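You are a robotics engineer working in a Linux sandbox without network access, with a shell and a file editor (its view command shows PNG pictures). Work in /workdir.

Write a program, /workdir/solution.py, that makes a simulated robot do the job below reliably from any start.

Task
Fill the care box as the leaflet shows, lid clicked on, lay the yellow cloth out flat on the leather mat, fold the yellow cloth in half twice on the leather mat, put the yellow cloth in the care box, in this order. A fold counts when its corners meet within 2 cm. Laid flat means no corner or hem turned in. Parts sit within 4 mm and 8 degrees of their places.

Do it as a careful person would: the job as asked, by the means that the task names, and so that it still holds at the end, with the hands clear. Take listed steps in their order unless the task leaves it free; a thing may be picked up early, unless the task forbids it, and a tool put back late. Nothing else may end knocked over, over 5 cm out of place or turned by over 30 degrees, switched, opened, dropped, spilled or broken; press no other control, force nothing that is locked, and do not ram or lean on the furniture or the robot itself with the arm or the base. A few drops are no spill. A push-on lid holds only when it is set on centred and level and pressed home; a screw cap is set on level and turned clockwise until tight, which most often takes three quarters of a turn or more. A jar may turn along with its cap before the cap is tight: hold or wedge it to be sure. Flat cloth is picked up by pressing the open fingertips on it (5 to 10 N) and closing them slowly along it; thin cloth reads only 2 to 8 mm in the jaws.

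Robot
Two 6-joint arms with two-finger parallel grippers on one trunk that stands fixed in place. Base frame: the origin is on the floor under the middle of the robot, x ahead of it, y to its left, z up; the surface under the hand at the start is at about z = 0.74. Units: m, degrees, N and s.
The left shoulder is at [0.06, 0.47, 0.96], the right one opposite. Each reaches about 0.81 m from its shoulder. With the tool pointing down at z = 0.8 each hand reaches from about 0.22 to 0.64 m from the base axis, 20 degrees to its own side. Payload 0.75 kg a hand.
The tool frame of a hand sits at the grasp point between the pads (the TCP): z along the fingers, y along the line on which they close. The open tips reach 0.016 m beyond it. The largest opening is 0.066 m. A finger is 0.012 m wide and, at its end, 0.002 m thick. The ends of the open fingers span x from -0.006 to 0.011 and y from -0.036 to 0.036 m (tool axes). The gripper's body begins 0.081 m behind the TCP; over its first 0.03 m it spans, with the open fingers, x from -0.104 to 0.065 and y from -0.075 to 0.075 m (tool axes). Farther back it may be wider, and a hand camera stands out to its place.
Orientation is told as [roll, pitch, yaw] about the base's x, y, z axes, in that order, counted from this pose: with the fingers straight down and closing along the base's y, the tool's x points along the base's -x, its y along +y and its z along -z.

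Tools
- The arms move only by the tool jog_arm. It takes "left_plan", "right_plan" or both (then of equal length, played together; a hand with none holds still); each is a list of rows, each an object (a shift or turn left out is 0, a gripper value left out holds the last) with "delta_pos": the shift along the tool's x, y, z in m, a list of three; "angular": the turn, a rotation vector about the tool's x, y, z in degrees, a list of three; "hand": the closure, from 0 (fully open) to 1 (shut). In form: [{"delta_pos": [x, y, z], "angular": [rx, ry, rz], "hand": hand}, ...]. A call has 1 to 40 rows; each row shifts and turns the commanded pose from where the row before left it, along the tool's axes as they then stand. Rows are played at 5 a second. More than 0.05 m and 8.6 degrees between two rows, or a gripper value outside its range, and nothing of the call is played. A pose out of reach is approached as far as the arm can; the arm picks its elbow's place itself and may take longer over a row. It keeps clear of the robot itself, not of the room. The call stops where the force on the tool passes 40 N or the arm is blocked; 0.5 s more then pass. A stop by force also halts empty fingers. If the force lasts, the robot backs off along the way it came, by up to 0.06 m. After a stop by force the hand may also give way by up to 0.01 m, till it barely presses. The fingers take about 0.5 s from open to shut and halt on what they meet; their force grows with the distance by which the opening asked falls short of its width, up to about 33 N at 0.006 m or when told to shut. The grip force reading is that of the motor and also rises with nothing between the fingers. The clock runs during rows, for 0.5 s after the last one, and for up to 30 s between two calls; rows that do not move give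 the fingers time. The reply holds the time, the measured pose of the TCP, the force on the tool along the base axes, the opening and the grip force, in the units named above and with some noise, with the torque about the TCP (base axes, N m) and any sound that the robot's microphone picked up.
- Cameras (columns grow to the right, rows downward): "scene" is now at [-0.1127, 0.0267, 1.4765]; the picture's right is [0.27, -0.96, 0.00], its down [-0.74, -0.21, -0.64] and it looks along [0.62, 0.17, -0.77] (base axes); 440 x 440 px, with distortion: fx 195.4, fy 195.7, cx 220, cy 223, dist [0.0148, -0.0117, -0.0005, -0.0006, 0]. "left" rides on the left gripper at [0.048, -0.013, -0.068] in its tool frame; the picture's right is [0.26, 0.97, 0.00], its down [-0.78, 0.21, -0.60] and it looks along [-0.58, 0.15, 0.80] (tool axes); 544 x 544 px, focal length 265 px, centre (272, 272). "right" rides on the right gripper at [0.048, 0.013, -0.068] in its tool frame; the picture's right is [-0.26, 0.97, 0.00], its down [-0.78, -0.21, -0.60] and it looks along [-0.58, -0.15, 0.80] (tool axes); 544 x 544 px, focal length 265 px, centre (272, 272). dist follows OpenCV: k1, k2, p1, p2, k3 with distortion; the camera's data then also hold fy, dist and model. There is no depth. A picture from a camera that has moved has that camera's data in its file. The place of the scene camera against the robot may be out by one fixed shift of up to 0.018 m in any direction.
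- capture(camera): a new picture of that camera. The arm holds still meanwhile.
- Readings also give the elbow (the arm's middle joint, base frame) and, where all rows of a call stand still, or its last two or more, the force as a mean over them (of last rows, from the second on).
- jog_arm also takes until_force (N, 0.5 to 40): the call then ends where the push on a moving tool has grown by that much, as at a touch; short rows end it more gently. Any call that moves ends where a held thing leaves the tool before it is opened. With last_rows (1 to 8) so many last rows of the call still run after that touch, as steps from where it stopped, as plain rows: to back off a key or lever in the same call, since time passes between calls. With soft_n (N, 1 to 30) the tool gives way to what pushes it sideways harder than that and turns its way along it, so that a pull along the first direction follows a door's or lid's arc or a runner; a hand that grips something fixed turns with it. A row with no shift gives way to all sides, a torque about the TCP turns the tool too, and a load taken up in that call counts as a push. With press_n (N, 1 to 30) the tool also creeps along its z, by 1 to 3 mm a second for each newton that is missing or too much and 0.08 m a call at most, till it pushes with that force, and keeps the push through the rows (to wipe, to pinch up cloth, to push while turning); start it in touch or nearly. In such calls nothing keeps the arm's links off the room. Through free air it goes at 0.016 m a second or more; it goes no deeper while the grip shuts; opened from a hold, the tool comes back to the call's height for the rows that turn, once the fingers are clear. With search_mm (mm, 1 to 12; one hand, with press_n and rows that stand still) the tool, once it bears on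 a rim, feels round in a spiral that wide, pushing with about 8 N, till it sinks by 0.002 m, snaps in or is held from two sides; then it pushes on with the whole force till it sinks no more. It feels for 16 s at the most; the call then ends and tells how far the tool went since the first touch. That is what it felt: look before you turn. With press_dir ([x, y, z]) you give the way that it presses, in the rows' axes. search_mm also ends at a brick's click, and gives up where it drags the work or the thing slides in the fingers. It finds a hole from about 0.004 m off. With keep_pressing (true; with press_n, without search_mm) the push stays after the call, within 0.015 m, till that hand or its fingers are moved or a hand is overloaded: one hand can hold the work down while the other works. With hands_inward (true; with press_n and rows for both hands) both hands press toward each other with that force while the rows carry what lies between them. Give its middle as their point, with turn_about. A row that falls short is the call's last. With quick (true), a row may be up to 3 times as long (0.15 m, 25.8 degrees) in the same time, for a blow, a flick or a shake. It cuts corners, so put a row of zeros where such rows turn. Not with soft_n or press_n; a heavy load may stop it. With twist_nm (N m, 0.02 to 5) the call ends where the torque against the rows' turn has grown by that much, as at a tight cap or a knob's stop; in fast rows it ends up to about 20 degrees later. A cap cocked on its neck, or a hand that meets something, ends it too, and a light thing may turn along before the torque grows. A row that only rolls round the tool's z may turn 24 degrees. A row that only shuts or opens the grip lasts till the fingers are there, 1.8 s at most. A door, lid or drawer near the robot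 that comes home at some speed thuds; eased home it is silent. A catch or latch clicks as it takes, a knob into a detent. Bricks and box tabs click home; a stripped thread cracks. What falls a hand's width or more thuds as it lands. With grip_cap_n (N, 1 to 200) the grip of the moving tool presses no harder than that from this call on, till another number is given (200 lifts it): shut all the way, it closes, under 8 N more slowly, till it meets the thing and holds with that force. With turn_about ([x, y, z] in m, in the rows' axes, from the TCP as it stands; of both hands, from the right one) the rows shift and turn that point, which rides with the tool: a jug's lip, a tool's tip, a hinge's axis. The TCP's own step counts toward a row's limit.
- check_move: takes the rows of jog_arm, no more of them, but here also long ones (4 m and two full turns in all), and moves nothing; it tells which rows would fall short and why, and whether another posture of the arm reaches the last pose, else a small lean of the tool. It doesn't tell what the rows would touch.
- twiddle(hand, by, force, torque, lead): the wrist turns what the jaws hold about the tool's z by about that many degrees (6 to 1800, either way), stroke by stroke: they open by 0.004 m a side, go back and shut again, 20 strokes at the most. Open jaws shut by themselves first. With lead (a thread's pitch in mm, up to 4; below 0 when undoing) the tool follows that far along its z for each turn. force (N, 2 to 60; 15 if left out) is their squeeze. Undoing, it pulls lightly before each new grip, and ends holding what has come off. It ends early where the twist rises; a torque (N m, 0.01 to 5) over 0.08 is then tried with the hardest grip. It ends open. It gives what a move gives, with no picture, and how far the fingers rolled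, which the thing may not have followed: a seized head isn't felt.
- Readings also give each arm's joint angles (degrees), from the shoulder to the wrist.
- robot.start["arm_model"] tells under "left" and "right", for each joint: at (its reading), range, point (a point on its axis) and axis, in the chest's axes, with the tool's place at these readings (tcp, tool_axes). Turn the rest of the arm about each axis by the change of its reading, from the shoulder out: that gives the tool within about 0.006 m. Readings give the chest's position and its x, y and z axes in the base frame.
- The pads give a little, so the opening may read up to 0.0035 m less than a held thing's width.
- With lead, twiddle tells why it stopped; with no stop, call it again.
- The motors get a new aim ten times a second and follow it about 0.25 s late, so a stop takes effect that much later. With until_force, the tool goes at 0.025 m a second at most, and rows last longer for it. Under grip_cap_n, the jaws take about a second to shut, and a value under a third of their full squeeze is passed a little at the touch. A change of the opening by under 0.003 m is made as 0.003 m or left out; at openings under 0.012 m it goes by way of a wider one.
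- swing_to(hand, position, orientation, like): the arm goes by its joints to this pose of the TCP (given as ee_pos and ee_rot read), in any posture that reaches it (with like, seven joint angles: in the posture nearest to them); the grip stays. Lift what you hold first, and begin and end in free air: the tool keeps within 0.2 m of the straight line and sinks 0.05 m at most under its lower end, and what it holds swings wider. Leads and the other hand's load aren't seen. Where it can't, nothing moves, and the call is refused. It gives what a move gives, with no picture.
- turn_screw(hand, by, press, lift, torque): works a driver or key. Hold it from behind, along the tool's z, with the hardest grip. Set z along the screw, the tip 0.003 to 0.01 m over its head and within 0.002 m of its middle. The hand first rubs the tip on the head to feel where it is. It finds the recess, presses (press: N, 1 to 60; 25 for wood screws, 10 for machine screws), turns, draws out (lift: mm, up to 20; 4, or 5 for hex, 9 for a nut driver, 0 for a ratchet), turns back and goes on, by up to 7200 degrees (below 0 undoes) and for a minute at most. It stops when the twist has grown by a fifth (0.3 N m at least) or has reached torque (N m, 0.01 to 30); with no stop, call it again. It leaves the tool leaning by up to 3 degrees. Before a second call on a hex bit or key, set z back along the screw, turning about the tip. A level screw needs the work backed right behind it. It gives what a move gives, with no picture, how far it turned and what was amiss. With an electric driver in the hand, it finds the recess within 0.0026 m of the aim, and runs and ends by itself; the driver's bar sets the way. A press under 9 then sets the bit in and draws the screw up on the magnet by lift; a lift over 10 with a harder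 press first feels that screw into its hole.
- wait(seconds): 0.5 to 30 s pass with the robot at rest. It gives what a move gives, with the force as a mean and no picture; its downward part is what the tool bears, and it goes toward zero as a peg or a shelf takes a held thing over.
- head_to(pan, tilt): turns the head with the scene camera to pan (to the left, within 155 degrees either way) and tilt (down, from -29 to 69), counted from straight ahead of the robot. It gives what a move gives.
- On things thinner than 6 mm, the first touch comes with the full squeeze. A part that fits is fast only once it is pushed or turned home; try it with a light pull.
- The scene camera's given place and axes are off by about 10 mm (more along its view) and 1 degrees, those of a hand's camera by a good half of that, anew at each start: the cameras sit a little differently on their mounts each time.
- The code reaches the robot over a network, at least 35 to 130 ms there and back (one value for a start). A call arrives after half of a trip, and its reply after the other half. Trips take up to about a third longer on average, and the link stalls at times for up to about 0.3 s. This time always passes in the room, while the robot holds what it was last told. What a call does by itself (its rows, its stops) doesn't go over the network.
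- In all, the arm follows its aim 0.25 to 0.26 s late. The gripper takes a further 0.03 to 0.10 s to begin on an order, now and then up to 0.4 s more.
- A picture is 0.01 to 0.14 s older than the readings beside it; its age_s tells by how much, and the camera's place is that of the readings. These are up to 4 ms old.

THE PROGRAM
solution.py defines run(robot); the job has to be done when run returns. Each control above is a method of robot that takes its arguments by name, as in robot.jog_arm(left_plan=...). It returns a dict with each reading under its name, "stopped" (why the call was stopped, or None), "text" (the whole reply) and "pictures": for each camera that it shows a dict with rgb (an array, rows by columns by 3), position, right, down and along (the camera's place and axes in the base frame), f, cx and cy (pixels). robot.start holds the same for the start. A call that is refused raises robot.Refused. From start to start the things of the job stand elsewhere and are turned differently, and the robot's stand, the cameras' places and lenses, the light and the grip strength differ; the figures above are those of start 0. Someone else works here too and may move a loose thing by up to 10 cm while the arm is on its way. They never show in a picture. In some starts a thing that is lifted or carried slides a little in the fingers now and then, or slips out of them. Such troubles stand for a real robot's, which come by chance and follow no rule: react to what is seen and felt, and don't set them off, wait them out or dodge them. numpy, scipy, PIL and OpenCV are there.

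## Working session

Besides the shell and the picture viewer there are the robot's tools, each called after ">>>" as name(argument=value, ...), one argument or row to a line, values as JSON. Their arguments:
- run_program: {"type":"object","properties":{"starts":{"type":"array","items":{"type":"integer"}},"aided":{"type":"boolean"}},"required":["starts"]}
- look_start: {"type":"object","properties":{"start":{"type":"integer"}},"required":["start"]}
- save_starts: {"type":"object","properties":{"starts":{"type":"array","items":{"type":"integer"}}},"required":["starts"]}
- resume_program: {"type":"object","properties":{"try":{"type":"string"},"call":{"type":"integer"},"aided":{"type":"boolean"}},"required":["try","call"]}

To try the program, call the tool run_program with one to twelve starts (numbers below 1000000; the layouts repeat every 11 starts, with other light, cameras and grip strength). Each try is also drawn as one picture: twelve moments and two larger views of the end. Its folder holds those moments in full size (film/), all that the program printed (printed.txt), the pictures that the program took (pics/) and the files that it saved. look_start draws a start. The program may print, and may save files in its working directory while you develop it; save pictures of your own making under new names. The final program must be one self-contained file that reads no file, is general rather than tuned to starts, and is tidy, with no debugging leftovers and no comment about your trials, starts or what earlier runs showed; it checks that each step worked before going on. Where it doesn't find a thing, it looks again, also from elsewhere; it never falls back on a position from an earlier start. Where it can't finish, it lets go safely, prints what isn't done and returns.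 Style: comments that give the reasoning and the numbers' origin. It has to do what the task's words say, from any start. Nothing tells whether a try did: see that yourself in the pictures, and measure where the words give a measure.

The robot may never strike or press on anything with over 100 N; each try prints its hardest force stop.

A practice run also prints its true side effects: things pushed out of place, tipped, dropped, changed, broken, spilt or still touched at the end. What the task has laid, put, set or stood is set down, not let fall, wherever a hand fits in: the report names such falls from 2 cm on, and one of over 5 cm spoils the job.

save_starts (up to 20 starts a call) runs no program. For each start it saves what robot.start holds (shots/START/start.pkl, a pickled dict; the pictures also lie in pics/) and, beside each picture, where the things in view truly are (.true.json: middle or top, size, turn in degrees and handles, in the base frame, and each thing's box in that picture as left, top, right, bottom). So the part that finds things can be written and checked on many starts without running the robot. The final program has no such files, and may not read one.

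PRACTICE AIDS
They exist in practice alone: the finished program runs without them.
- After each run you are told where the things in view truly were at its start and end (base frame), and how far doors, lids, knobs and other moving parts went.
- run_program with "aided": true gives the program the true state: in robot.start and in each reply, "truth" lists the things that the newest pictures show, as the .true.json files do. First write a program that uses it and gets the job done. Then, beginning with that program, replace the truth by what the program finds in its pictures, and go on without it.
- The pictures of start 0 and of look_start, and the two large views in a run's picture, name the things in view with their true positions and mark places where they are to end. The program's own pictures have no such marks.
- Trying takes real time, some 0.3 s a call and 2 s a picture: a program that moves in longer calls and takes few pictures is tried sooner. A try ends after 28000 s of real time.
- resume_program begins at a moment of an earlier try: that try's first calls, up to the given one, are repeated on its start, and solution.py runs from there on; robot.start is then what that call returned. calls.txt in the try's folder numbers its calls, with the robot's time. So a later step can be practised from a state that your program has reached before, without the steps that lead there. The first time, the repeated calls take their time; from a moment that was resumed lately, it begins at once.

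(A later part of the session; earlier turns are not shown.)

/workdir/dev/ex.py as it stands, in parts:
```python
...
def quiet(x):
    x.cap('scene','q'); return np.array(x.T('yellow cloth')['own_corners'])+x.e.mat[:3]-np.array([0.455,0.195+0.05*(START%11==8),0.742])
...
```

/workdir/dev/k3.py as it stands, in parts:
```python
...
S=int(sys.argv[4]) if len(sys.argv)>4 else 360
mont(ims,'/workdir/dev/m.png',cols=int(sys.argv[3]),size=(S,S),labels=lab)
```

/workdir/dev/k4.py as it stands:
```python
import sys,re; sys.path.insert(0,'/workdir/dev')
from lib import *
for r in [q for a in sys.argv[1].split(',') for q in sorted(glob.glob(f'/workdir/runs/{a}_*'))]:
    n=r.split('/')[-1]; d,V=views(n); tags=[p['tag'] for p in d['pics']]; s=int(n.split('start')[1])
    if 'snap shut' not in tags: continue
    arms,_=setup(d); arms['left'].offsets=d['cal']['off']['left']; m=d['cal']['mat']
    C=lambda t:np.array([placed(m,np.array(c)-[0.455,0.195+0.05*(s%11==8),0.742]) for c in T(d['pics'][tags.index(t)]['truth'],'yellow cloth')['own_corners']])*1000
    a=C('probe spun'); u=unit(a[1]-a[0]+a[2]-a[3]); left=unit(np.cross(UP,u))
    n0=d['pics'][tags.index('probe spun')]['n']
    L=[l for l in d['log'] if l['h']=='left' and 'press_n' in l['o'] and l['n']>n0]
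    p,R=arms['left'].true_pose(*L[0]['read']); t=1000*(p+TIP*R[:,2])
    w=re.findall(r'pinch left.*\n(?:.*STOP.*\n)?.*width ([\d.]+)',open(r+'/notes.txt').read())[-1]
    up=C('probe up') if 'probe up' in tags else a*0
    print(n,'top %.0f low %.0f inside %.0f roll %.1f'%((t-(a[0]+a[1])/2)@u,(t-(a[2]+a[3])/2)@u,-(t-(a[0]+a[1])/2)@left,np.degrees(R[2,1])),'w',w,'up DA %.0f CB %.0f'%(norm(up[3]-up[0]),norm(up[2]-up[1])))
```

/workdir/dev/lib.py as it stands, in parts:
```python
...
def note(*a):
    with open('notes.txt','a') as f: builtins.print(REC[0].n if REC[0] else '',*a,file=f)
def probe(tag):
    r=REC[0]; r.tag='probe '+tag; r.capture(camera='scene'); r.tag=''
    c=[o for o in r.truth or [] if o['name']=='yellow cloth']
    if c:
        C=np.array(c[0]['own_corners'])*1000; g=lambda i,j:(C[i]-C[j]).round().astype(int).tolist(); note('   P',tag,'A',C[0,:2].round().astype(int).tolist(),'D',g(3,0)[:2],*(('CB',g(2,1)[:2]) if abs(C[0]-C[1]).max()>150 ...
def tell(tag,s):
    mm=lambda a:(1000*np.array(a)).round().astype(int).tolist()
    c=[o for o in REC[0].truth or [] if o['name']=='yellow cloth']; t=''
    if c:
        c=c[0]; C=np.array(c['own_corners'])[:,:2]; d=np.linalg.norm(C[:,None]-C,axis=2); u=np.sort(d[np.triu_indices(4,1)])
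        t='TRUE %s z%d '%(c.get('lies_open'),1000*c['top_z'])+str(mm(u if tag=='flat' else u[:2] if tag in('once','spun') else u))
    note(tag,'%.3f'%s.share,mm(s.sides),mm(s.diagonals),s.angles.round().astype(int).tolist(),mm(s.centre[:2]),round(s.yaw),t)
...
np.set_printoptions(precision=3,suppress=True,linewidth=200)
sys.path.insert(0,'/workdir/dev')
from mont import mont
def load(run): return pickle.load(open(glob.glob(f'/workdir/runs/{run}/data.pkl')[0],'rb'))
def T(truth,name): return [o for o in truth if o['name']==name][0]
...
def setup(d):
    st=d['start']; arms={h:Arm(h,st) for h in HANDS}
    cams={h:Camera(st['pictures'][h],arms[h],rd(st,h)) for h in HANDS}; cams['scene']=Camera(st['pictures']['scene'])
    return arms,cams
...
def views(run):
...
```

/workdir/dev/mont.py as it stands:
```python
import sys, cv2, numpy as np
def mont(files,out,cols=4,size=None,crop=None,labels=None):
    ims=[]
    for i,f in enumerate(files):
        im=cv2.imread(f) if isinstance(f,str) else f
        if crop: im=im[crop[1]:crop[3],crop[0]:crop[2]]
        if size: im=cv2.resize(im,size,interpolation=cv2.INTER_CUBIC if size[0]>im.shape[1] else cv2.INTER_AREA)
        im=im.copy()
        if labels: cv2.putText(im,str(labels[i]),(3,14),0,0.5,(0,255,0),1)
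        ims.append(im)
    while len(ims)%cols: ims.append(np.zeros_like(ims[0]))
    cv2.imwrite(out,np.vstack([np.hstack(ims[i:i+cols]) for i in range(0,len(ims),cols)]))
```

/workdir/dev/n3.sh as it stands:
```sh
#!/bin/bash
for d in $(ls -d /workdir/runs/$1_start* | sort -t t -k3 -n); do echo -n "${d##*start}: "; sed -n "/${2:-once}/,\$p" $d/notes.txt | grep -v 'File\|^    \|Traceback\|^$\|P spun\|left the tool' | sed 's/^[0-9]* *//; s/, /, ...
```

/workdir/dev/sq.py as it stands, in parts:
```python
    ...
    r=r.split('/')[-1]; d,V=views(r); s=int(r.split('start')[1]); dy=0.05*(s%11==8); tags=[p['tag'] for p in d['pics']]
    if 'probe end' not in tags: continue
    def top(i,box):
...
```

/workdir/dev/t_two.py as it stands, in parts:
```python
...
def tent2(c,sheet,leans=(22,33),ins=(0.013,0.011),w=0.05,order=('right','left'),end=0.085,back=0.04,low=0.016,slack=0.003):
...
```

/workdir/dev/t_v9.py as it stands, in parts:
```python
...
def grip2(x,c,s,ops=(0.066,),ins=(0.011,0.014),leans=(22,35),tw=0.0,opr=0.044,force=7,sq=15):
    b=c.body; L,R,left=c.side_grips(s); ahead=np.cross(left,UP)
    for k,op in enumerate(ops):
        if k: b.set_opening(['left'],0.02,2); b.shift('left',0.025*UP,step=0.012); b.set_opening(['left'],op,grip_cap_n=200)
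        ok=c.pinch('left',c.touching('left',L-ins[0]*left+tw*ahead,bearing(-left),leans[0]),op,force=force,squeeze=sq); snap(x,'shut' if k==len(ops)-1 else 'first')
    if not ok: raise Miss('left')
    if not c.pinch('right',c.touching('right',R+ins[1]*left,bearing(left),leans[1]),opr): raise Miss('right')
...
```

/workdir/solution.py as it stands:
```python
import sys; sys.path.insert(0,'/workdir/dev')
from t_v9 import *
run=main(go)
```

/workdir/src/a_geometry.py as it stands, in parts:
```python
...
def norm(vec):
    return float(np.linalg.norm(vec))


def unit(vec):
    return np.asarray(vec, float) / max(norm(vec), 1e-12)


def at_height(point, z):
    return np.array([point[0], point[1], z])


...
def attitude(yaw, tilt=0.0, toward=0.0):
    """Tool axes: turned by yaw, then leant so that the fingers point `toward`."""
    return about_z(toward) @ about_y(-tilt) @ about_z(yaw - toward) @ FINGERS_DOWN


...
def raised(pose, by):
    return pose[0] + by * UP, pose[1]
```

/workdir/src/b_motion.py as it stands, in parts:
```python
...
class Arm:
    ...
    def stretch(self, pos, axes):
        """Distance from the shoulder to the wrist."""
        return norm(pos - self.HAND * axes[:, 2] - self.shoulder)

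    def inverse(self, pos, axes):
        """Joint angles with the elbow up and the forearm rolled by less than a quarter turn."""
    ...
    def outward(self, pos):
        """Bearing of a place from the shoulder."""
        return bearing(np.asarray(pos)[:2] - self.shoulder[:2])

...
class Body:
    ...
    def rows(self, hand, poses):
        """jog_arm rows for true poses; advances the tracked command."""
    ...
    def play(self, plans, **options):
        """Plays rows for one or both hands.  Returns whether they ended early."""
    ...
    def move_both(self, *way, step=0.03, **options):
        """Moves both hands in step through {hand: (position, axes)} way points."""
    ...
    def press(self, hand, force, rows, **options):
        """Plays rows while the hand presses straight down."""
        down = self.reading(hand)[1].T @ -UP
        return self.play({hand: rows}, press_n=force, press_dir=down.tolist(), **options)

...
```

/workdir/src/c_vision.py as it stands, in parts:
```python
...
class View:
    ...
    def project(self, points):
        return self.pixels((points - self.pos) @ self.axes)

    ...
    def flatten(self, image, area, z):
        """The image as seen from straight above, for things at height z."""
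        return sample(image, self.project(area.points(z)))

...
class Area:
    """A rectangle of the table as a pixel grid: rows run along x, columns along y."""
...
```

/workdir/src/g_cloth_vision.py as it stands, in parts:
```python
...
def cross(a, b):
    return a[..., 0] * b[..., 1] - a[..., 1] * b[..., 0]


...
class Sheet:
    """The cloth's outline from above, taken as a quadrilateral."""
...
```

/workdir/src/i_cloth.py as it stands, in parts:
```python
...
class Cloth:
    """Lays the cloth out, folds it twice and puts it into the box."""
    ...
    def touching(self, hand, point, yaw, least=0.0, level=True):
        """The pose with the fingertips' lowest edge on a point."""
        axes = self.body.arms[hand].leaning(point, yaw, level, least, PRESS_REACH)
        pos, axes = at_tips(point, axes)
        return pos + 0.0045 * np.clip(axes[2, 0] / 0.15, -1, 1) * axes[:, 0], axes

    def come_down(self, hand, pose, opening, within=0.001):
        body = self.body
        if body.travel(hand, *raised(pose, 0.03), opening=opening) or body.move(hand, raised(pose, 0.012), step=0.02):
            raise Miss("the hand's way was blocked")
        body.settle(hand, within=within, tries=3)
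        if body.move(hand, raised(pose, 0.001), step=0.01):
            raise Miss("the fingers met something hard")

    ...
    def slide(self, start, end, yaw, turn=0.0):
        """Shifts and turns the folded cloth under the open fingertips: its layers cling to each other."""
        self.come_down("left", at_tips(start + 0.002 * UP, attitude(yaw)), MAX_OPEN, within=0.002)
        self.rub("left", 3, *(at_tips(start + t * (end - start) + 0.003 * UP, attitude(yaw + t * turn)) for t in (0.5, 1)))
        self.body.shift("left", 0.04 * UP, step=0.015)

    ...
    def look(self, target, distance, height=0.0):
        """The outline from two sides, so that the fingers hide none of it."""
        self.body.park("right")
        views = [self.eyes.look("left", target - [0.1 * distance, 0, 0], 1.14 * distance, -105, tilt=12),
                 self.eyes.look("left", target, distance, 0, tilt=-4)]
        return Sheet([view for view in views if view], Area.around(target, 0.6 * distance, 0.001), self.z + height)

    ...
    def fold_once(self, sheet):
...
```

>>> resume_program(
  try="120_start4",
  call=134,
  aided=true,
)

```text
start 4: the program ran to its end; ended at 298 s after 42 calls; force stops 0; side effects: none; picture: runs/127_start4/film.png
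truly, at the start (base frame, m): care box middle [0.489, 0.428, 0.752], turned -101.0 degrees; polish tin middle [0.465, -0.044, 0.759], turned -2.0 degrees; polish brush middle [0.68, -0.155, 0.757], turned -9.0 degrees; polish tin lid middle [0.568, -0.142, 0.745], turned 91.0 degrees; yellow cloth middle [0.389, -0.132, 0.758], its own corners [[0.358, -0.022, 0.741], [0.364, -0.124, 0.741], [0.49, -0.229, 0.741], [0.319, -0.151, 0.741]], 24% lying open; leather mat top [0.455, 0.195, 0.742], turned -90.0 degrees; care box top [0.453, 0.435, 0.746], turned -101.0 degrees; long candle arm middle [0.31, -0.595, 0.769], turned -90.0 degrees; candlestick foot middle [0.49, -0.595, 0.819], turned -90.0 degrees
truly, at the end (base frame, m): care box middle [0.442, 0.503, 0.751], turned -90.0 degrees; polish tin middle [0.465, -0.044, 0.759], turned -2.0 degrees; polish brush middle [0.68, -0.155, 0.757], turned -9.0 degrees; polish tin lid middle [0.568, -0.142, 0.745], turned 91.0 degrees; yellow cloth middle [0.422, 0.129, 0.748], its own corners [[0.492, 0.191, 0.743], [0.484, 0.202, 0.743], [0.497, 0.135, 0.743], [0.47, 0.125, 0.743]], 28% lying open; leather mat top [0.455, 0.195, 0.742], turned -90.0 degrees; care box top [0.405, 0.503, 0.745], turned -90.0 degrees; drip pan middle [0.315, -0.355, 0.745], turned -90.0 degrees; drip pan middle [0.41, -0.355, 0.745], turned -90.0 degrees; long candle arm middle [0.31, -0.595, 0.769], turned -90.0 degrees; drip pan middle [0.315, -0.26, 0.745], turned -90.0 degrees; drip pan middle [0.41, -0.26, 0.745], turned -90.0 degrees; drip pan middle [0.5, -0.307, 0.745], turned -90.0 degrees; candlestick foot middle [0.49, -0.595, 0.819], turned -90.0 degrees; care kit leaflet middle [0.796, 0.173, 0.873], turned -96.0 degrees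; short candle arm middle [0.585, -0.32, 0.767], turned -90.0 degrees
JOB ops=(0.066,),lead=0.01
```

>>> resume_program(
  try="121_start9",
  call=136,
  aided=true,
)

```text
start 9: the program ran to its end; ended at 307 s after 41 calls; force stops 0; side effects: none; picture: runs/128_start9/film.png
truly, at the start (base frame, m): care box middle [0.414, 0.419, 0.753], turned 177.0 degrees; polish tin middle [0.59, -0.036, 0.759], turned -91.0 degrees; polish brush middle [0.645, -0.203, 0.757], turned -90.0 degrees; polish tin lid middle [0.522, -0.143, 0.745], turned 49.0 degrees; yellow cloth middle [0.389, -0.132, 0.758], its own corners [[0.358, -0.022, 0.741], [0.364, -0.124, 0.741], [0.49, -0.229, 0.741], [0.319, -0.151, 0.741]], 24% lying open; leather mat top [0.455, 0.195, 0.742], turned -90.0 degrees; care box top [0.416, 0.456, 0.746], turned 177.0 degrees; long candle arm middle [0.31, -0.595, 0.769], turned -90.0 degrees; candlestick foot middle [0.49, -0.595, 0.819], turned -90.0 degrees; care kit leaflet middle [0.771, 0.144, 0.873], turned -89.0 degrees; drip pan middle [0.41, -0.355, 0.745], turned -90.0 degrees; drip pan middle [0.315, -0.355, 0.745], turned -90.0 degrees
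truly, at the end (base frame, m): care box middle [0.443, 0.502, 0.751], turned -90.0 degrees; polish tin middle [0.59, -0.036, 0.759], turned -91.0 degrees; polish brush middle [0.645, -0.203, 0.757], turned -90.0 degrees; polish tin lid middle [0.522, -0.143, 0.745], turned 49.0 degrees; yellow cloth middle [0.405, 0.137, 0.749], its own corners [[0.457, 0.213, 0.743], [0.472, 0.203, 0.743], [0.488, 0.201, 0.743], [0.466, 0.205, 0.743]], 27% lying open; leather mat top [0.455, 0.195, 0.742], turned -90.0 degrees; care box top [0.406, 0.501, 0.745], turned -90.0 degrees; drip pan middle [0.315, -0.355, 0.745], turned -90.0 degrees; drip pan middle [0.41, -0.355, 0.745], turned -90.0 degrees; long candle arm middle [0.31, -0.595, 0.769], turned -90.0 degrees; drip pan middle [0.315, -0.26, 0.745], turned -90.0 degrees; drip pan middle [0.41, -0.26, 0.745], turned -90.0 degrees; care kit leaflet middle [0.771, 0.144, 0.873], turned -89.0 degrees; drip pan middle [0.5, -0.307, 0.745], turned -90.0 degrees; candlestick foot middle [0.49, -0.595, 0.819], turned -90.0 degrees; short candle arm middle [0.585, -0.32, 0.767], turned -90.0 degrees
JOB ops=(0.066,),lead=0.01
```

>>> resume_program(
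  try="120_start4",
  call=134,
  aided=true,
)

```text
start 4: the program ran to its end; ended at 311 s after 53 calls; force stops 0; side effects: none; picture: runs/129_start4/film.png
truly, at the start (base frame, m): care box middle [0.489, 0.428, 0.752], turned -101.0 degrees; polish tin middle [0.465, -0.044, 0.759], turned -2.0 degrees; polish brush middle [0.68, -0.155, 0.757], turned -9.0 degrees; polish tin lid middle [0.568, -0.142, 0.745], turned 91.0 degrees; yellow cloth middle [0.389, -0.132, 0.758], its own corners [[0.358, -0.022, 0.741], [0.364, -0.124, 0.741], [0.49, -0.229, 0.741], [0.319, -0.151, 0.741]], 24% lying open; leather mat top [0.455, 0.195, 0.742], turned -90.0 degrees; care box top [0.453, 0.435, 0.746], turned -101.0 degrees; long candle arm middle [0.31, -0.595, 0.769], turned -90.0 degrees; candlestick foot middle [0.49, -0.595, 0.819], turned -90.0 degrees
truly, at the end (base frame, m): care box middle [0.442, 0.503, 0.751], turned -90.0 degrees; polish tin middle [0.465, -0.044, 0.759], turned -2.0 degrees; polish brush middle [0.68, -0.155, 0.757], turned -9.0 degrees; polish tin lid middle [0.568, -0.142, 0.745], turned 91.0 degrees; yellow cloth middle [0.401, 0.14, 0.749], its own corners [[0.449, 0.224, 0.743], [0.462, 0.214, 0.743], [0.478, 0.195, 0.75], [0.467, 0.192, 0.746]], 26% lying open; leather mat top [0.455, 0.195, 0.742], turned -90.0 degrees; care box top [0.405, 0.503, 0.745], turned -90.0 degrees; drip pan middle [0.315, -0.355, 0.745], turned -90.0 degrees; drip pan middle [0.41, -0.355, 0.745], turned -90.0 degrees; long candle arm middle [0.31, -0.595, 0.769], turned -90.0 degrees; drip pan middle [0.315, -0.26, 0.745], turned -90.0 degrees; drip pan middle [0.41, -0.26, 0.745], turned -90.0 degrees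; drip pan middle [0.5, -0.307, 0.745], turned -90.0 degrees; candlestick foot middle [0.49, -0.595, 0.819], turned -90.0 degrees; care kit leaflet middle [0.796, 0.173, 0.873], turned -96.0 degrees; short candle arm middle [0.585, -0.32, 0.767], turned -90.0 degrees
JOB ops=(0.044,0.066),lead=0.025
```

>>> resume_program(
  try="121_start9",
  call=136,
  aided=true,
)

```text
start 9: the program ran to its end; ended at 335 s after 51 calls; force stops 0; side effects: none; picture: runs/130_start9/film.png
truly, at the start (base frame, m): care box middle [0.414, 0.419, 0.753], turned 177.0 degrees; polish tin middle [0.59, -0.036, 0.759], turned -91.0 degrees; polish brush middle [0.645, -0.203, 0.757], turned -90.0 degrees; polish tin lid middle [0.522, -0.143, 0.745], turned 49.0 degrees; yellow cloth middle [0.389, -0.132, 0.758], its own corners [[0.358, -0.022, 0.741], [0.364, -0.124, 0.741], [0.49, -0.229, 0.741], [0.319, -0.151, 0.741]], 24% lying open; leather mat top [0.455, 0.195, 0.742], turned -90.0 degrees; care box top [0.416, 0.456, 0.746], turned 177.0 degrees; long candle arm middle [0.31, -0.595, 0.769], turned -90.0 degrees; candlestick foot middle [0.49, -0.595, 0.819], turned -90.0 degrees; care kit leaflet middle [0.771, 0.144, 0.873], turned -89.0 degrees; drip pan middle [0.41, -0.355, 0.745], turned -90.0 degrees; drip pan middle [0.315, -0.355, 0.745], turned -90.0 degrees
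truly, at the end (base frame, m): care box middle [0.443, 0.502, 0.751], turned -90.0 degrees; polish tin middle [0.59, -0.036, 0.759], turned -91.0 degrees; polish brush middle [0.645, -0.203, 0.757], turned -90.0 degrees; polish tin lid middle [0.522, -0.143, 0.745], turned 49.0 degrees; yellow cloth middle [0.402, 0.138, 0.753], its own corners [[0.445, 0.225, 0.743], [0.44, 0.211, 0.744], [0.489, 0.194, 0.743], [0.43, 0.168, 0.744]], 27% lying open; leather mat top [0.455, 0.195, 0.742], turned -90.0 degrees; care box top [0.406, 0.501, 0.745], turned -90.0 degrees; drip pan middle [0.315, -0.355, 0.745], turned -90.0 degrees; drip pan middle [0.41, -0.355, 0.745], turned -90.0 degrees; long candle arm middle [0.31, -0.595, 0.769], turned -90.0 degrees; drip pan middle [0.315, -0.26, 0.745], turned -90.0 degrees; drip pan middle [0.41, -0.26, 0.745], turned -90.0 degrees; care kit leaflet middle [0.771, 0.144, 0.873], turned -89.0 degrees; drip pan middle [0.5, -0.307, 0.745], turned -90.0 degrees; candlestick foot middle [0.49, -0.595, 0.819], turned -90.0 degrees; short candle arm middle [0.585, -0.32, 0.767], turned -90.0 degrees
JOB ops=(0.044,0.066),lead=0.025
```

```bash
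cd /workdir; for r in 127 128 129 130; do dev/n3.sh $r "{"; done; cat > dev/k5.py <<'E'
"""k5.py RUNS: per run pleat close-ups and the end from above"""
import sys,re; sys.path.insert(0,'/workdir/dev')
from lib import *
ims=[];lab=[];N=int(sys.argv[4]) if len(sys.argv)>4 else 300
for r in [q for a in sys.argv[1].split(',') for q in sorted(glob.glob(f'/workdir/runs/{a}'+('' if '_' in a else '_*')))]:
    n=r.split('/')[-1]; d,V=views(n); tags=[p['tag'] for p in d['pics']]
    for t in sys.argv[2].split(','):
        if t=='end':
            if 'probe end' not in tags: ims.append(np.zeros((N,N,3),np.uint8)); lab.append(''); continue
            i=tags.index('probe end'); c=np.array(T(d['pics'][i]['truth'],'yellow cloth')['centre'])[:2]; v=V(i-1); A=Area(c-0.12,c+0.12,0.24/N)
            im=np.clip(v.flatten(v.rgb,A,0.745),0,255).astype(np.uint8)[::-1,::-1,::-1].copy(); l='end'
        elif t.startswith('S'):
            if 'probe '+t[1:] not in tags: ims.append(np.zeros((N,N,3),np.uint8)); lab.append(''); continue
            i=tags.index('probe '+t[1:]); c=V(i).project(np.array([[0.43,0.13,0.8]]))[0].astype(int); im=np.ascontiguousarray(d['pics'][i]['rgb'][c[1]-45:c[1]+45,c[0]-45:c[0]+45,::-1]); l=t
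        else:
            wide=t.startswith('W'); t=t[wide:]
            if 'snap '+t not in tags: ims.append(np.zeros((N,N,3),np.uint8)); lab.append(''); continue
            p=d['pics'][tags.index('snap '+t)]; im=(p['rgb'] if wide else p['rgb'][90:310,190:410])[...,::-1].astype(np.float32)/255
            im=(np.clip(im/np.percentile(im,99.5),0,1)**0.6*255).astype(np.uint8); l=t+' %.1f'%(1000*p['state'][p['cam']+'_width'])
        ims.append(cv2.resize(im,(N,N),interpolation=cv2.INTER_CUBIC if im.shape[0]<N else cv2.INTER_AREA)); lab.append(n.replace('start','')+' '+l)
mont(ims,'/workdir/dev/m.png',cols=int(sys.argv[3]),size=(N,N),labels=lab)
E
python3 dev/k5.py 127,128,129,130 first,shut,4cm,Sup,end 5 280
```

```text
4: {'ops': (0.066,),'lead': 0.01}|l 22|w7|r 35|w27|up D [-2,-52] B [21,3,20] C [21,-39,-19] 923|down D [-22,-66] B [-9,11,0] C [5,-56,0] 781|twice z768 [14,29,56,68,70,78]|end D [-22,-66] B [-8,11,0] C [5,-56,0] 768|
9: {'ops': (0.066,),'lead': 0.01}|l 22|w31|r 35|w27|up D [3,-6] B [30,-9,2] C [29,-16,-16] 927|down D [9,-8] B [16,-10,0] C [32,-12,0] 788|twice z772 [6,12,16,18,22,33]|end D [9,-8] B [15,-10,0] C [31,-12,0] 772|
4: {'ops': (0.044,0.066),'lead': 0.025}|l 22|w35|l 22|w27|r 35|w27|up D [-5,-30] B [20,-19,1] C [12,-31,-17] 925|down D [18,-31] B [11,-8,0] C [28,-28,9] 798|twice z774 [11,16,23,25,37,41]|end D [18,-32] B [13,-10,0] C [29,-29,7] 774|
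9: {'ops': (0.044,0.066),'lead': 0.025}|l 22|w2|l 22|w27|r 35|w17|up D [-6,-37] B [30,-19,24] C [29,-48,-28] 915|down D [-14,-57] B [-8,-15,1] C [43,-31,0] 797|twice z784 [15,44,52,54,59,64]|end D [-15,-57] B [-5,-14,1] C [44,-31,0] 784|
```

View /workdir/dev/m.png

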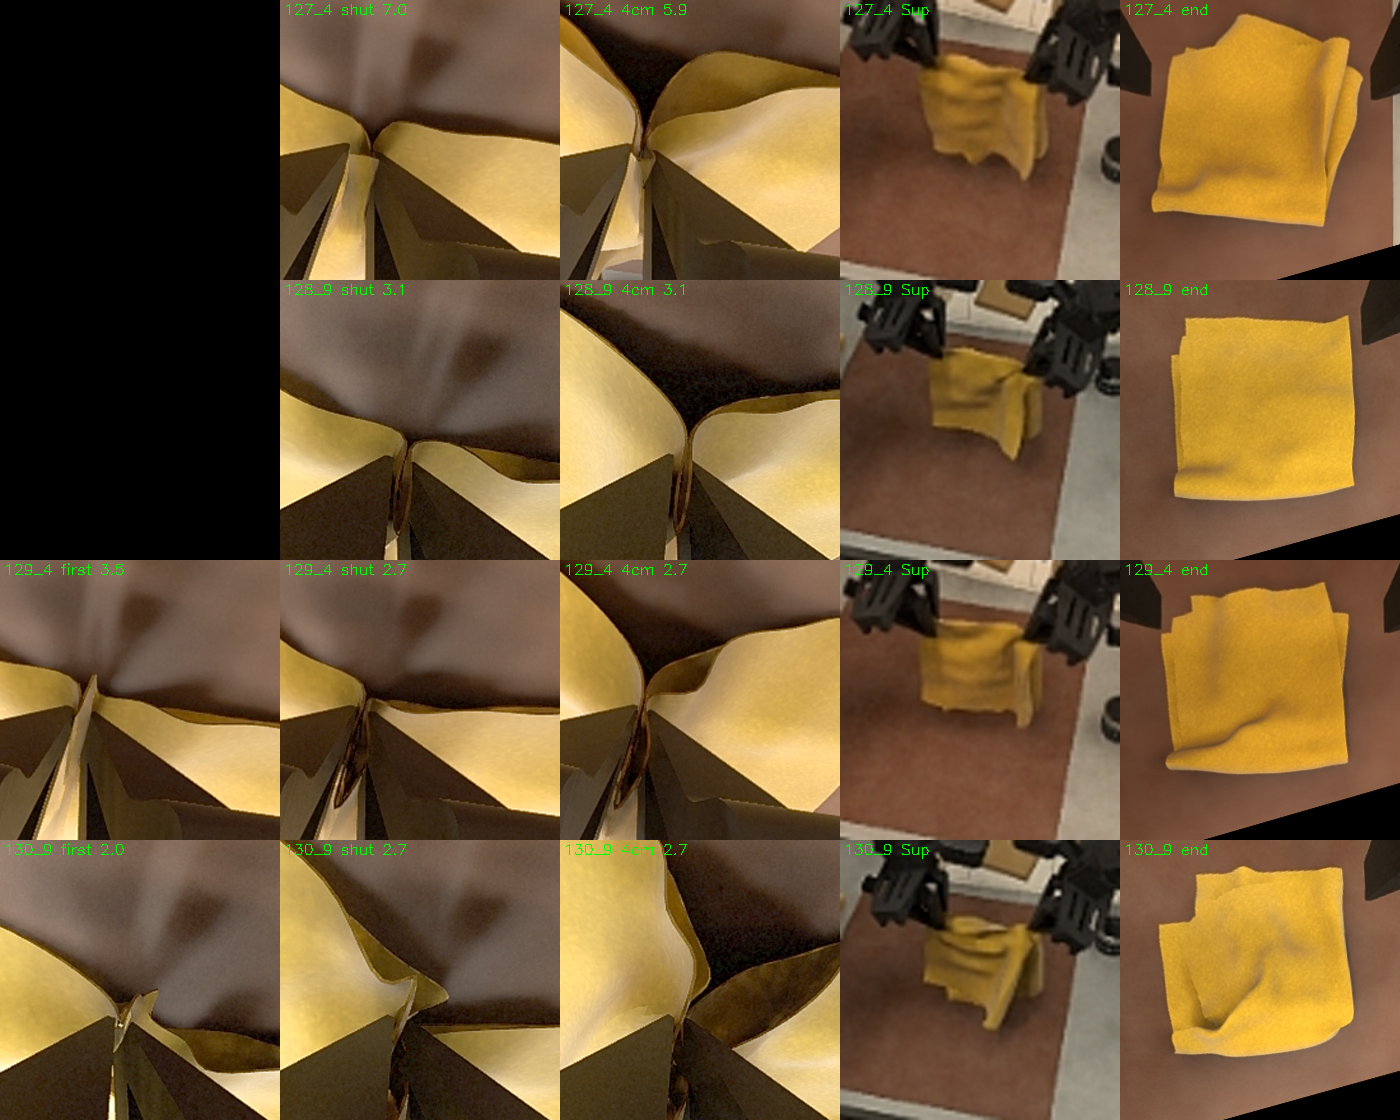

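```bash
cd /workdir; cat > dev/t_w1.py <<'E'
from t_v9 import *
def diag(x,tag):
    C=quiet(x)[:,:2]*1000; note(tag,'AC %.0f BD %.0f'%(norm(C[0]-C[2]),norm(C[1]-C[3])),[round(norm(C[i]-C[(i+1)%4])) for i in range(4)],C.round().astype(int).tolist(),x.T('yellow cloth')['top_z']); return quiet(x)
def go(x):
    c=Cloth(x.b,x.e); b=x.b; C=diag(x,'flat')
    i,j=(0,2) if norm(C[0]-C[2])<norm(C[1]-C[3]) else (3,1)
    for pull in (0.012,0.02):
        u=unit(at_height(C[i]-C[j],0)); P={'left':at_height(C[i]-0.045*u,c.z),'right':at_height(C[j]+0.045*u,c.z)}
        if j==1: P['right']+=0.05*u
        for h in HANDS: c.come_down(h,c.touching(h,P[h],b.arms[h].outward(P[h])),0.03,within=0.002)
        for h in HANDS: b.press(h,7,[{}]*4)
        plans={h:b.rows(h,[(b.aim[h][0]+k*pull*t*u,b.aim[h][1]) for t in np.linspace(0.2,1,5)]) for h,k in zip(HANDS,(1,-1))}
        b.play(plans); diag(x,'pulled')
        b.move_both({h:raised(b.aim[h],0.04) for h in HANDS}); diag(x,'free'); x.r.wait(seconds=5); C=diag(x,'later')
    c.look(c.middle,0.42); probe('end')
E
sed -i 's/t_v9/t_w1/' solution.py
```

```text
(no output)
```

>>> resume_program(
  try="117_start4",
  call=85,
  aided=true,
)

```text
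start 4: the program ran to its end; ended at 184 s after 50 calls; force stops 0; side effects: none; picture: runs/131_start4/film.png
truly, at the start (base frame, m): care box middle [0.489, 0.428, 0.752], turned -101.0 degrees; polish tin middle [0.465, -0.044, 0.759], turned -2.0 degrees; polish brush middle [0.68, -0.155, 0.757], turned -9.0 degrees; polish tin lid middle [0.568, -0.142, 0.745], turned 91.0 degrees; yellow cloth middle [0.389, -0.132, 0.758], its own corners [[0.358, -0.022, 0.741], [0.364, -0.124, 0.741], [0.49, -0.229, 0.741], [0.319, -0.151, 0.741]], 24% lying open; leather mat top [0.455, 0.195, 0.742], turned -90.0 degrees; care box top [0.453, 0.435, 0.746], turned -101.0 degrees; long candle arm middle [0.31, -0.595, 0.769], turned -90.0 degrees; candlestick foot middle [0.49, -0.595, 0.819], turned -90.0 degrees
truly, at the end (base frame, m): care box middle [0.44, 0.503, 0.751], turned -91.0 degrees; polish tin middle [0.465, -0.044, 0.759], turned -2.0 degrees; polish brush middle [0.68, -0.155, 0.757], turned -9.0 degrees; polish tin lid middle [0.568, -0.142, 0.745], turned 91.0 degrees; yellow cloth middle [0.43, 0.182, 0.743], its own corners [[0.571, 0.324, 0.748], [0.572, 0.033, 0.743], [0.287, 0.044, 0.743], [0.285, 0.333, 0.743]], 94% lying open; leather mat top [0.455, 0.195, 0.742], turned -90.0 degrees; care box top [0.403, 0.504, 0.745], turned -91.0 degrees; drip pan middle [0.315, -0.355, 0.745], turned -90.0 degrees; drip pan middle [0.41, -0.355, 0.745], turned -90.0 degrees; long candle arm middle [0.31, -0.595, 0.769], turned -90.0 degrees; drip pan middle [0.315, -0.26, 0.745], turned -90.0 degrees; drip pan middle [0.41, -0.26, 0.745], turned -90.0 degrees; drip pan middle [0.5, -0.307, 0.745], turned -90.0 degrees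; candlestick foot middle [0.49, -0.595, 0.819], turned -90.0 degrees; short candle arm middle [0.585, -0.32, 0.767], turned -90.0 degrees
```

```bash
cd /workdir; cat runs/131_*/notes.txt
```

```text
1 flat AC 420 BD 398 [291, 287, 287, 292] [[587, 328], [566, 38], [279, 43], [295, 330]] 0.751
14 pulled AC 418 BD 411 [294, 289, 293, 296] [[586, 334], [575, 40], [286, 43], [290, 336]] 0.75
17 free AC 418 BD 410 [293, 290, 293, 294] [[586, 332], [575, 39], [285, 42], [292, 335]] 0.749
20 later AC 418 BD 410 [293, 290, 293, 294] [[586, 332], [575, 39], [285, 42], [292, 335]] 0.749
35 pulled AC 399 BD 420 [291, 286, 292, 289] [[577, 330], [579, 39], [293, 50], [288, 342]] 0.762
38 free AC 399 BD 415 [291, 285, 289, 286] [[580, 326], [581, 35], [296, 46], [294, 335]] 0.749
41 later AC 399 BD 415 [291, 285, 289, 286] [[580, 326], [581, 35], [296, 46], [294, 335]] 0.749
50    P end A [571, 324] D [-286, 9] CB [-285, 11] 749
```

```bash
cd /workdir; cat > dev/t_w2.py <<'E'
from t_w1 import *
def go(x):
    c=Cloth(x.b,x.e); b=x.b; Sheet.is_rectangle=lambda *a:True
    s=c.look(c.middle,0.42); tell('flat',s); diag(x,'flat'); s=c.fold_once(s); probe('end')
E
sed -i 's/t_w1/t_w2/' solution.py; sed -n '104,107p;124,128p' runs/131_start4/calls.txt
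```

```text
104 151.3 s wait
105 151.3 s capture
106 151.4 s capture
107 152.2 s jog_arm
124 165.0 s capture
125 170.5 s wait
126 170.6 s capture
127 170.7 s capture
128 174.4 s jog_arm
```

>>> resume_program(
  try="131_start4",
  call=105,
  aided=true,
)

```text
start 4: the program ran to its end; ended at 224 s after 38 calls; force stops 0; side effects: none; picture: runs/132_start4/film.png
truly, at the start (base frame, m): care box middle [0.489, 0.428, 0.752], turned -101.0 degrees; polish tin middle [0.465, -0.044, 0.759], turned -2.0 degrees; polish brush middle [0.68, -0.155, 0.757], turned -9.0 degrees; polish tin lid middle [0.568, -0.142, 0.745], turned 91.0 degrees; yellow cloth middle [0.389, -0.132, 0.758], its own corners [[0.358, -0.022, 0.741], [0.364, -0.124, 0.741], [0.49, -0.229, 0.741], [0.319, -0.151, 0.741]], 24% lying open; leather mat top [0.455, 0.195, 0.742], turned -90.0 degrees; care box top [0.453, 0.435, 0.746], turned -101.0 degrees; long candle arm middle [0.31, -0.595, 0.769], turned -90.0 degrees; candlestick foot middle [0.49, -0.595, 0.819], turned -90.0 degrees
truly, at the end (base frame, m): care box middle [0.44, 0.503, 0.751], turned -91.0 degrees; polish tin middle [0.465, -0.044, 0.759], turned -2.0 degrees; polish brush middle [0.68, -0.155, 0.757], turned -9.0 degrees; polish tin lid middle [0.568, -0.142, 0.745], turned 91.0 degrees; yellow cloth middle [0.414, 0.19, 0.744], its own corners [[0.476, 0.343, 0.747], [0.486, 0.052, 0.743], [0.485, 0.04, 0.743], [0.475, 0.337, 0.743]], 51% lying open; leather mat top [0.455, 0.195, 0.742], turned -90.0 degrees; care box top [0.403, 0.504, 0.745], turned -91.0 degrees; drip pan middle [0.315, -0.355, 0.745], turned -90.0 degrees; drip pan middle [0.41, -0.355, 0.745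], turned -90.0 degrees; long candle arm middle [0.31, -0.595, 0.769], turned -90.0 degrees; drip pan middle [0.315, -0.26, 0.745], turned -90.0 degrees; drip pan middle [0.41, -0.26, 0.745], turned -90.0 degrees; drip pan middle [0.5, -0.307, 0.745], turned -90.0 degrees; candlestick foot middle [0.49, -0.595, 0.819], turned -90.0 degrees; short candle arm middle [0.585, -0.32, 0.767], turned -90.0 degrees; care kit leaflet middle [0.796, 0.173, 0.873], turned -96.0 degrees
```

>>> resume_program(
  try="131_start4",
  call=126,
  aided=true,
)

```text
start 4: the program ran to its end; ended at 239 s after 38 calls; force stops 0; side effects: none; picture: runs/133_start4/film.png
truly, at the start (base frame, m): care box middle [0.489, 0.428, 0.752], turned -101.0 degrees; polish tin middle [0.465, -0.044, 0.759], turned -2.0 degrees; polish brush middle [0.68, -0.155, 0.757], turned -9.0 degrees; polish tin lid middle [0.568, -0.142, 0.745], turned 91.0 degrees; yellow cloth middle [0.389, -0.132, 0.758], its own corners [[0.358, -0.022, 0.741], [0.364, -0.124, 0.741], [0.49, -0.229, 0.741], [0.319, -0.151, 0.741]], 24% lying open; leather mat top [0.455, 0.195, 0.742], turned -90.0 degrees; care box top [0.453, 0.435, 0.746], turned -101.0 degrees; long candle arm middle [0.31, -0.595, 0.769], turned -90.0 degrees; candlestick foot middle [0.49, -0.595, 0.819], turned -90.0 degrees
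truly, at the end (base frame, m): care box middle [0.44, 0.503, 0.751], turned -91.0 degrees; polish tin middle [0.465, -0.044, 0.759], turned -2.0 degrees; polish brush middle [0.68, -0.155, 0.757], turned -9.0 degrees; polish tin lid middle [0.568, -0.142, 0.745], turned 91.0 degrees; yellow cloth middle [0.414, 0.185, 0.744], its own corners [[0.477, 0.333, 0.752], [0.482, 0.041, 0.743], [0.481, 0.04, 0.743], [0.473, 0.337, 0.744]], 50% lying open; leather mat top [0.455, 0.195, 0.742], turned -90.0 degrees; care box top [0.403, 0.504, 0.745], turned -91.0 degrees; drip pan middle [0.315, -0.355, 0.745], turned -90.0 degrees; drip pan middle [0.41, -0.355, 0.745], turned -90.0 degrees; long candle arm middle [0.31, -0.595, 0.769], turned -90.0 degrees; drip pan middle [0.315, -0.26, 0.745], turned -90.0 degrees; drip pan middle [0.41, -0.26, 0.745], turned -90.0 degrees; drip pan middle [0.5, -0.307, 0.745], turned -90.0 degrees; candlestick foot middle [0.49, -0.595, 0.819], turned -90.0 degrees; short candle arm middle [0.585, -0.32, 0.767], turned -90.0 degrees; care kit leaflet middle [0.796, 0.173, 0.873], turned -96.0 degrees
```

```bash
cd /workdir; cat runs/132_*/notes.txt runs/133_*/notes.txt; python3 dev/f1.py 132,133
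```

```text
7 flat 0.948 [288, 263, 292, 291] [411, 390] [102, 72, 101, 102] [433, 190] -1 TRUE 0.98 z749 [290, 293, 293, 294, 410, 418]
8 flat AC 418 BD 410 [293, 290, 293, 294] [[586, 332], [575, 39], [285, 42], [292, 335]] 0.749
16    pinch left [ 1.  -0.3  0.4] 0
17    width 0.002
24    pinch right [2.2 3.3 0.9] 24
25    width 0.002
37 once 0.496 [132, 301, 147, 293] [331, 326] [92, 105, 94, 98] [422, 192] 4 TRUE 0.51 z757 [6, 12]
38    P end A [476, 343] D [-1, -6] CB [-1, -12] 757
7 flat 0.903 [282, 259, 283, 287] [392, 394] [100, 69, 104, 98] [437, 188] -2 TRUE 0.94 z749 [285, 286, 289, 291, 399, 415]
8 flat AC 399 BD 415 [291, 285, 289, 286] [[580, 326], [581, 35], [296, 46], [294, 335]] 0.749
16    pinch left [0.9 0.5 0.3] 0
17    width 0.002
24    pinch right [2.3 2.5 0.8] 28
25    width 0.0023
37 once 0.483 [141, 288, 149, 284] [323, 319] [90, 107, 103, 96] [423, 188] 2 TRUE 0.5 z758 [1, 6]
38    P end A [477, 333] D [-4, 4] CB [-1, -1] 758
133_4 [ -2.5  -0.3 -17.4] [ 5.7  5.2 26.8] [-4  4 -1 -1] 758 285
132_4 [ -2.4  -0.6 -14.4] [ 7.4  7.3 24. ] [ -1  -6  -1 -12] 757 290
```

```bash
cd /workdir; cat > dev/t_w3.py <<'E'
from t_w1 import *
def spin(x,c,s,y=-0.06):
    place=at_height([c.middle[0],c.middle[1]+y],s.centre[2])
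    c.slide(s.centre,place,s.yaw-45,98-s.yaw)
    s=c.look(place,0.36,0.001); tell('spun',s); probe('spun'); return s
def go(x):
    c=Cloth(x.b,x.e); b=x.b; Sheet.is_rectangle=lambda *a:True
    s=c.look(c.middle,0.34,0.001); s=spin(x,c,s); grip2(x,c,s,ops=(0.044,)); tent2(x,c)
E
sed -i 's/t_w2/t_w3/' solution.py; wc -l runs/133_start4/calls.txt
```

```text
164 runs/133_start4/calls.txt
```

>>> resume_program(
  try="133_start4",
  call=164,
  aided=true,
)

```text
start 4: the program ran to its end; ended at 333 s after 56 calls; force stops 0; side effects: none; picture: runs/134_start4/film.png
truly, at the start (base frame, m): care box middle [0.489, 0.428, 0.752], turned -101.0 degrees; polish tin middle [0.465, -0.044, 0.759], turned -2.0 degrees; polish brush middle [0.68, -0.155, 0.757], turned -9.0 degrees; polish tin lid middle [0.568, -0.142, 0.745], turned 91.0 degrees; yellow cloth middle [0.389, -0.132, 0.758], its own corners [[0.358, -0.022, 0.741], [0.364, -0.124, 0.741], [0.49, -0.229, 0.741], [0.319, -0.151, 0.741]], 24% lying open; leather mat top [0.455, 0.195, 0.742], turned -90.0 degrees; care box top [0.453, 0.435, 0.746], turned -101.0 degrees; long candle arm middle [0.31, -0.595, 0.769], turned -90.0 degrees; candlestick foot middle [0.49, -0.595, 0.819], turned -90.0 degrees
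truly, at the end (base frame, m): care box middle [0.44, 0.503, 0.751], turned -91.0 degrees; polish tin middle [0.465, -0.044, 0.759], turned -2.0 degrees; polish brush middle [0.68, -0.155, 0.757], turned -9.0 degrees; polish tin lid middle [0.568, -0.142, 0.745], turned 91.0 degrees; yellow cloth middle [0.402, 0.138, 0.746], its own corners [[0.479, 0.177, 0.743], [0.494, 0.178, 0.746], [0.496, 0.184, 0.743], [0.488, 0.182, 0.743]], 27% lying open; leather mat top [0.455, 0.195, 0.742], turned -90.0 degrees; care box top [0.403, 0.504, 0.745], turned -91.0 degrees; drip pan middle [0.315, -0.355, 0.745], turned -90.0 degrees; drip pan middle [0.41, -0.355, 0.745], turned -90.0 degrees; long candle arm middle [0.31, -0.595, 0.769], turned -90.0 degrees; drip pan middle [0.315, -0.26, 0.745], turned -90.0 degrees; drip pan middle [0.41, -0.26, 0.745], turned -90.0 degrees; drip pan middle [0.5, -0.307, 0.745], turned -90.0 degrees; candlestick foot middle [0.49, -0.595, 0.819], turned -90.0 degrees; care kit leaflet middle [0.796, 0.173, 0.873], turned -96.0 degrees; short candle arm middle [0.585, -0.32, 0.767], turned -90.0 degrees
```

```bash
cd /workdir; cat runs/134_*/notes.txt; python3 dev/k4.py 134;  python3 dev/k5.py 134 shut,4cm,Sup,Sdown,end 5 280
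```

```text
21 spun 0.487 [288, 144, 290, 144] [321, 325] [100, 90, 105, 102] [439, 125] -9 TRUE 0.5 z756 [2, 4]
22    P spun A [299, 218] D [-4, -2] CB [1, -2] 756
29    pinch left [ 2.7 -4.   0.8] 22
30    width 0.0027
38    pinch right [3.2 3.6 0. ] 35
39    width 0.0023
43    P up A [432, 183] D [14, 3] B [33, -2, 11] C [32, -1, 2] 936
45    P down A [478, 177] D [9, 6] B [16, 2, 3] C [17, 8, 0] 790
55 twice 0.247 [140, 142, 141, 147] [200, 203] [97, 109, 105, 97] [415, 137] -18 TRUE 0.27 z764 [6, 7, 8, 10, 15, 18]
56    P end A [479, 177] D [9, 5] B [15, 1, 3] C [17, 7, 0] 764
134_start4 top 3 low 4 inside 17 roll 0.7 w 0.0027 up DA 14 CB 9
```

View /workdir/dev/m.png

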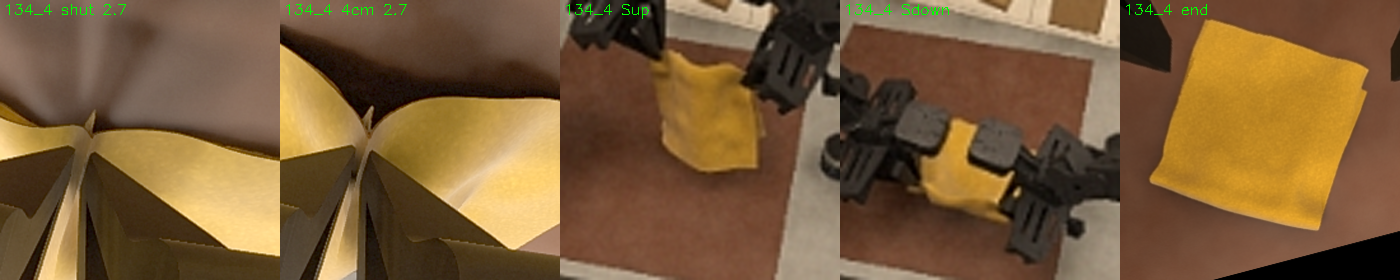

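```bash
cd /workdir; python3 - <<'E'
import sys; sys.path.insert(0,'dev')
from lib import *
for n in ['133_start4','134_start4']:
    d=load(n); arms,_=setup(d)
    for p in d['pics']:
        s=p['state']; print(p['n'],p['tag'][-14:],[np.round(s[h+'_joint angles']).astype(int).tolist() for h in HANDS])
s0=pickle.load(open('shots/0/start.pkl','rb')); print([ (j['range']) if isinstance(j,dict) else j for j in [s0['arm_model']['left']]])
def show(tag,tips,yaws,outs,leans):
    for lean in leans:
        o=[]
        for h in HANDS:
            A=rot(np.radians(lean)*np.cross(UP,[-1,0,0]))@attitude(yaws[h],outs[h],yaws[h]); pos=np.array(tips[h])-TIP*A[:,2]
            o+=[arms[h].inverse(pos,A).round().astype(int).tolist(),round(arms[h].stretch(pos,A),3)]
        print(tag,lean,o)
for x,z in ((0.52,0.9),(0.44,0.83),(0.36,0.76)):
    show('tent %.2f'%x,{'left':[x,0.18,z],'right':[x,0.07,z]},{'left':-90,'right':90},{'left':22,'right':35},(0,15,30,45))
for x,z in ((0.54,0.9),(0.45,0.83),(0.35,0.76)):
    show('once %.2f'%x,{'left':[x,0.32,z],'right':[x,0.06,z]},{'left':-90,'right':90},{'left':0,'right':26},(0,15,30,45))
E
```

```text
4 look look [[28, -18, 0, 102, 0, 86, -78], [9, -18, 0, 104, 0, 95, 11]]
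7 look look [[45, 25, 0, 53, -2, 108, 44], [9, -18, 0, 104, 0, 95, 11]]
8 q [[45, 25, 0, 53, -2, 108, 44], [9, -18, 0, 104, 0, 95, 11]]
9 q [[45, 25, 0, 53, -2, 108, 44], [9, -18, 0, 104, 0, 95, 11]]
34 once look look [[32, -11, 0, 110, -1, 71, -74], [9, -16, 0, 103, 0, 96, 10]]
37 once look look [[43, 25, 0, 67, -3, 94, 42], [9, -16, 0, 103, 0, 96, 10]]
38 probe end [[43, 25, 0, 67, -3, 94, 42], [9, -16, 0, 103, 0, 96, 10]]
3 look look [[33, -10, 0, 109, -1, 71, -73], [9, -16, 0, 103, 0, 96, 10]]
6 look look [[43, 26, 0, 66, -2, 94, 42], [9, -16, 0, 103, 0, 96, 10]]
18 spin look look [[38, -6, 0, 101, -1, 75, -68], [9, -16, 0, 103, 0, 96, 10]]
21 spin look look [[48, 37, 0, 42, -3, 106, 48], [9, -16, 0, 103, 0, 96, 10]]
22 probe spun [[48, 37, 0, 42, -3, 106, 48], [9, -16, 0, 103, 0, 96, 10]]
31 snap shut [[29, 39, 0, 96, 30, 44, -94], [9, -16, 0, 103, 0, 96, 10]]
41 snap 4cm [[29, 34, 0, 96, 28, 46, -92], [51, 56, 0, 60, 30, 37, -51]]
43 probe up [[29, 20, 0, 93, 21, 58, -83], [52, 44, 0, 56, 18, 50, -39]]
45 probe down [[34, 24, 0, 123, 48, 22, -113], [62, 48, 0, 77, 12, 19, -34]]
52 ent2 look look [[43, 2, 0, 108, -2, 60, -64], [11, -17, 0, 104, 1, 95, 11]]
55 ent2 look look [[48, 35, 0, 63, -2, 88, 46], [11, -17, 0, 104, 1, 95, 11]]
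56 probe end [[48, 35, 0, 63, -2, 88, 46], [11, -17, 0, 104, 1, 95, 11]]
[[[-175.0, 175.0], [-104.0, 70.0], [0.0, 0.0], [2.0, 178.0], [-175.0, 175.0], [-105.0, 126.0], [-175.0, 175.0]]]
tent 0.52 0 [[24, 33, 71, 22, 67, -73], 0.524, [42, 68, 11, 26, 77, -48], 0.631]
tent 0.52 15 [[27, 25, 87, 18, 46, -76], 0.478, [45, 59, 30, 18, 57, -55], 0.598]
tent 0.52 30 [[30, 19, 101, 13, 24, -76], 0.431, [48, 48, 53, 8, 34, -56], 0.566]
tent 0.52 45 [[33, 17, 111, -48, 4, -20], 0.39, [51, 45, 66, -20, 16, -37], 0.538]
tent 0.44 0 [[29, 26, 98, 27, 47, -78], 0.439, [48, 53, 53, 30, 50, -57], 0.565]
tent 0.44 15 [[33, 21, 110, 24, 27, -80], 0.394, [51, 47, 67, 22, 32, -58], 0.535]
tent 0.44 30 [[37, 18, 120, 14, 5, -73], 0.352, [55, 44, 77, -1, 15, -43], 0.509]
tent 0.44 45 [[41, 19, 128, 29, -18, -90], 0.317, [59, 43, 84, 84, -11, -136], 0.488]
tent 0.36 0 [[35, 27, 117, 39, 29, -88], 0.366, [54, 50, 75, 40, 32, -66], 0.513]
tent 0.36 15 [[40, 23, 127, 57, 9, -108], 0.325, [59, 46, 84, 28, 14, -62], 0.488]
tent 0.36 30 [[46, 24, 134, 18, -15, -68], 0.29, [63, 46, 90, -89, 6, 50], 0.469]
tent 0.36 45 [[53, 29, 139, 29, -38, -78], 0.269, [67, 48, 93, 55, -22, -99], 0.458]
once 0.54 0 [[17, 32, 71, 0, 77, -73], 0.527, [42, 67, 11, 19, 84, -47], 0.662]
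once 0.54 15 [[19, 22, 88, -6, 55, -68], 0.474, [45, 67, 11, 9, 73, -48], 0.625]
once 0.54 30 [[22, 16, 103, -19, 34, -55], 0.421, [49, 55, 38, -4, 48, -47], 0.59]
once 0.54 45 [[25, 13, 116, -62, 19, -11], 0.372, [52, 48, 57, -28, 29, -30], 0.559]
once 0.45 0 [[21, 22, 102, 0, 56, -69], 0.427, [48, 59, 39, 19, 63, -48], 0.588]
once 0.45 15 [[24, 15, 115, -10, 36, -58], 0.375, [52, 49, 59, 7, 43, -45], 0.555]
once 0.45 30 [[28, 12, 127, -44, 20, -23], 0.324, [56, 45, 71, -17, 27, -29], 0.526]
once 0.45 45 [[32, 13, 136, 69, -24, -133], 0.282, [60, 44, 79, -66, 21, 15], 0.503]
once 0.35 0 [[27, 19, 126, 0, 35, -63], 0.327, [56, 49, 72, 23, 39, -49], 0.523]
once 0.35 15 [[33, 15, 137, -28, 17, -31], 0.278, [61, 46, 81, 1, 24, -33], 0.497]
once 0.35 30 [[39, 16, 145, 74, -19, -128], 0.236, [66, 45, 87, -52, 17, 15], 0.477]
once 0.35 45 [[48, 23, 151, 52, -41, -96], 0.209, [71, 47, 91, 85, -27, -126], 0.466]
```

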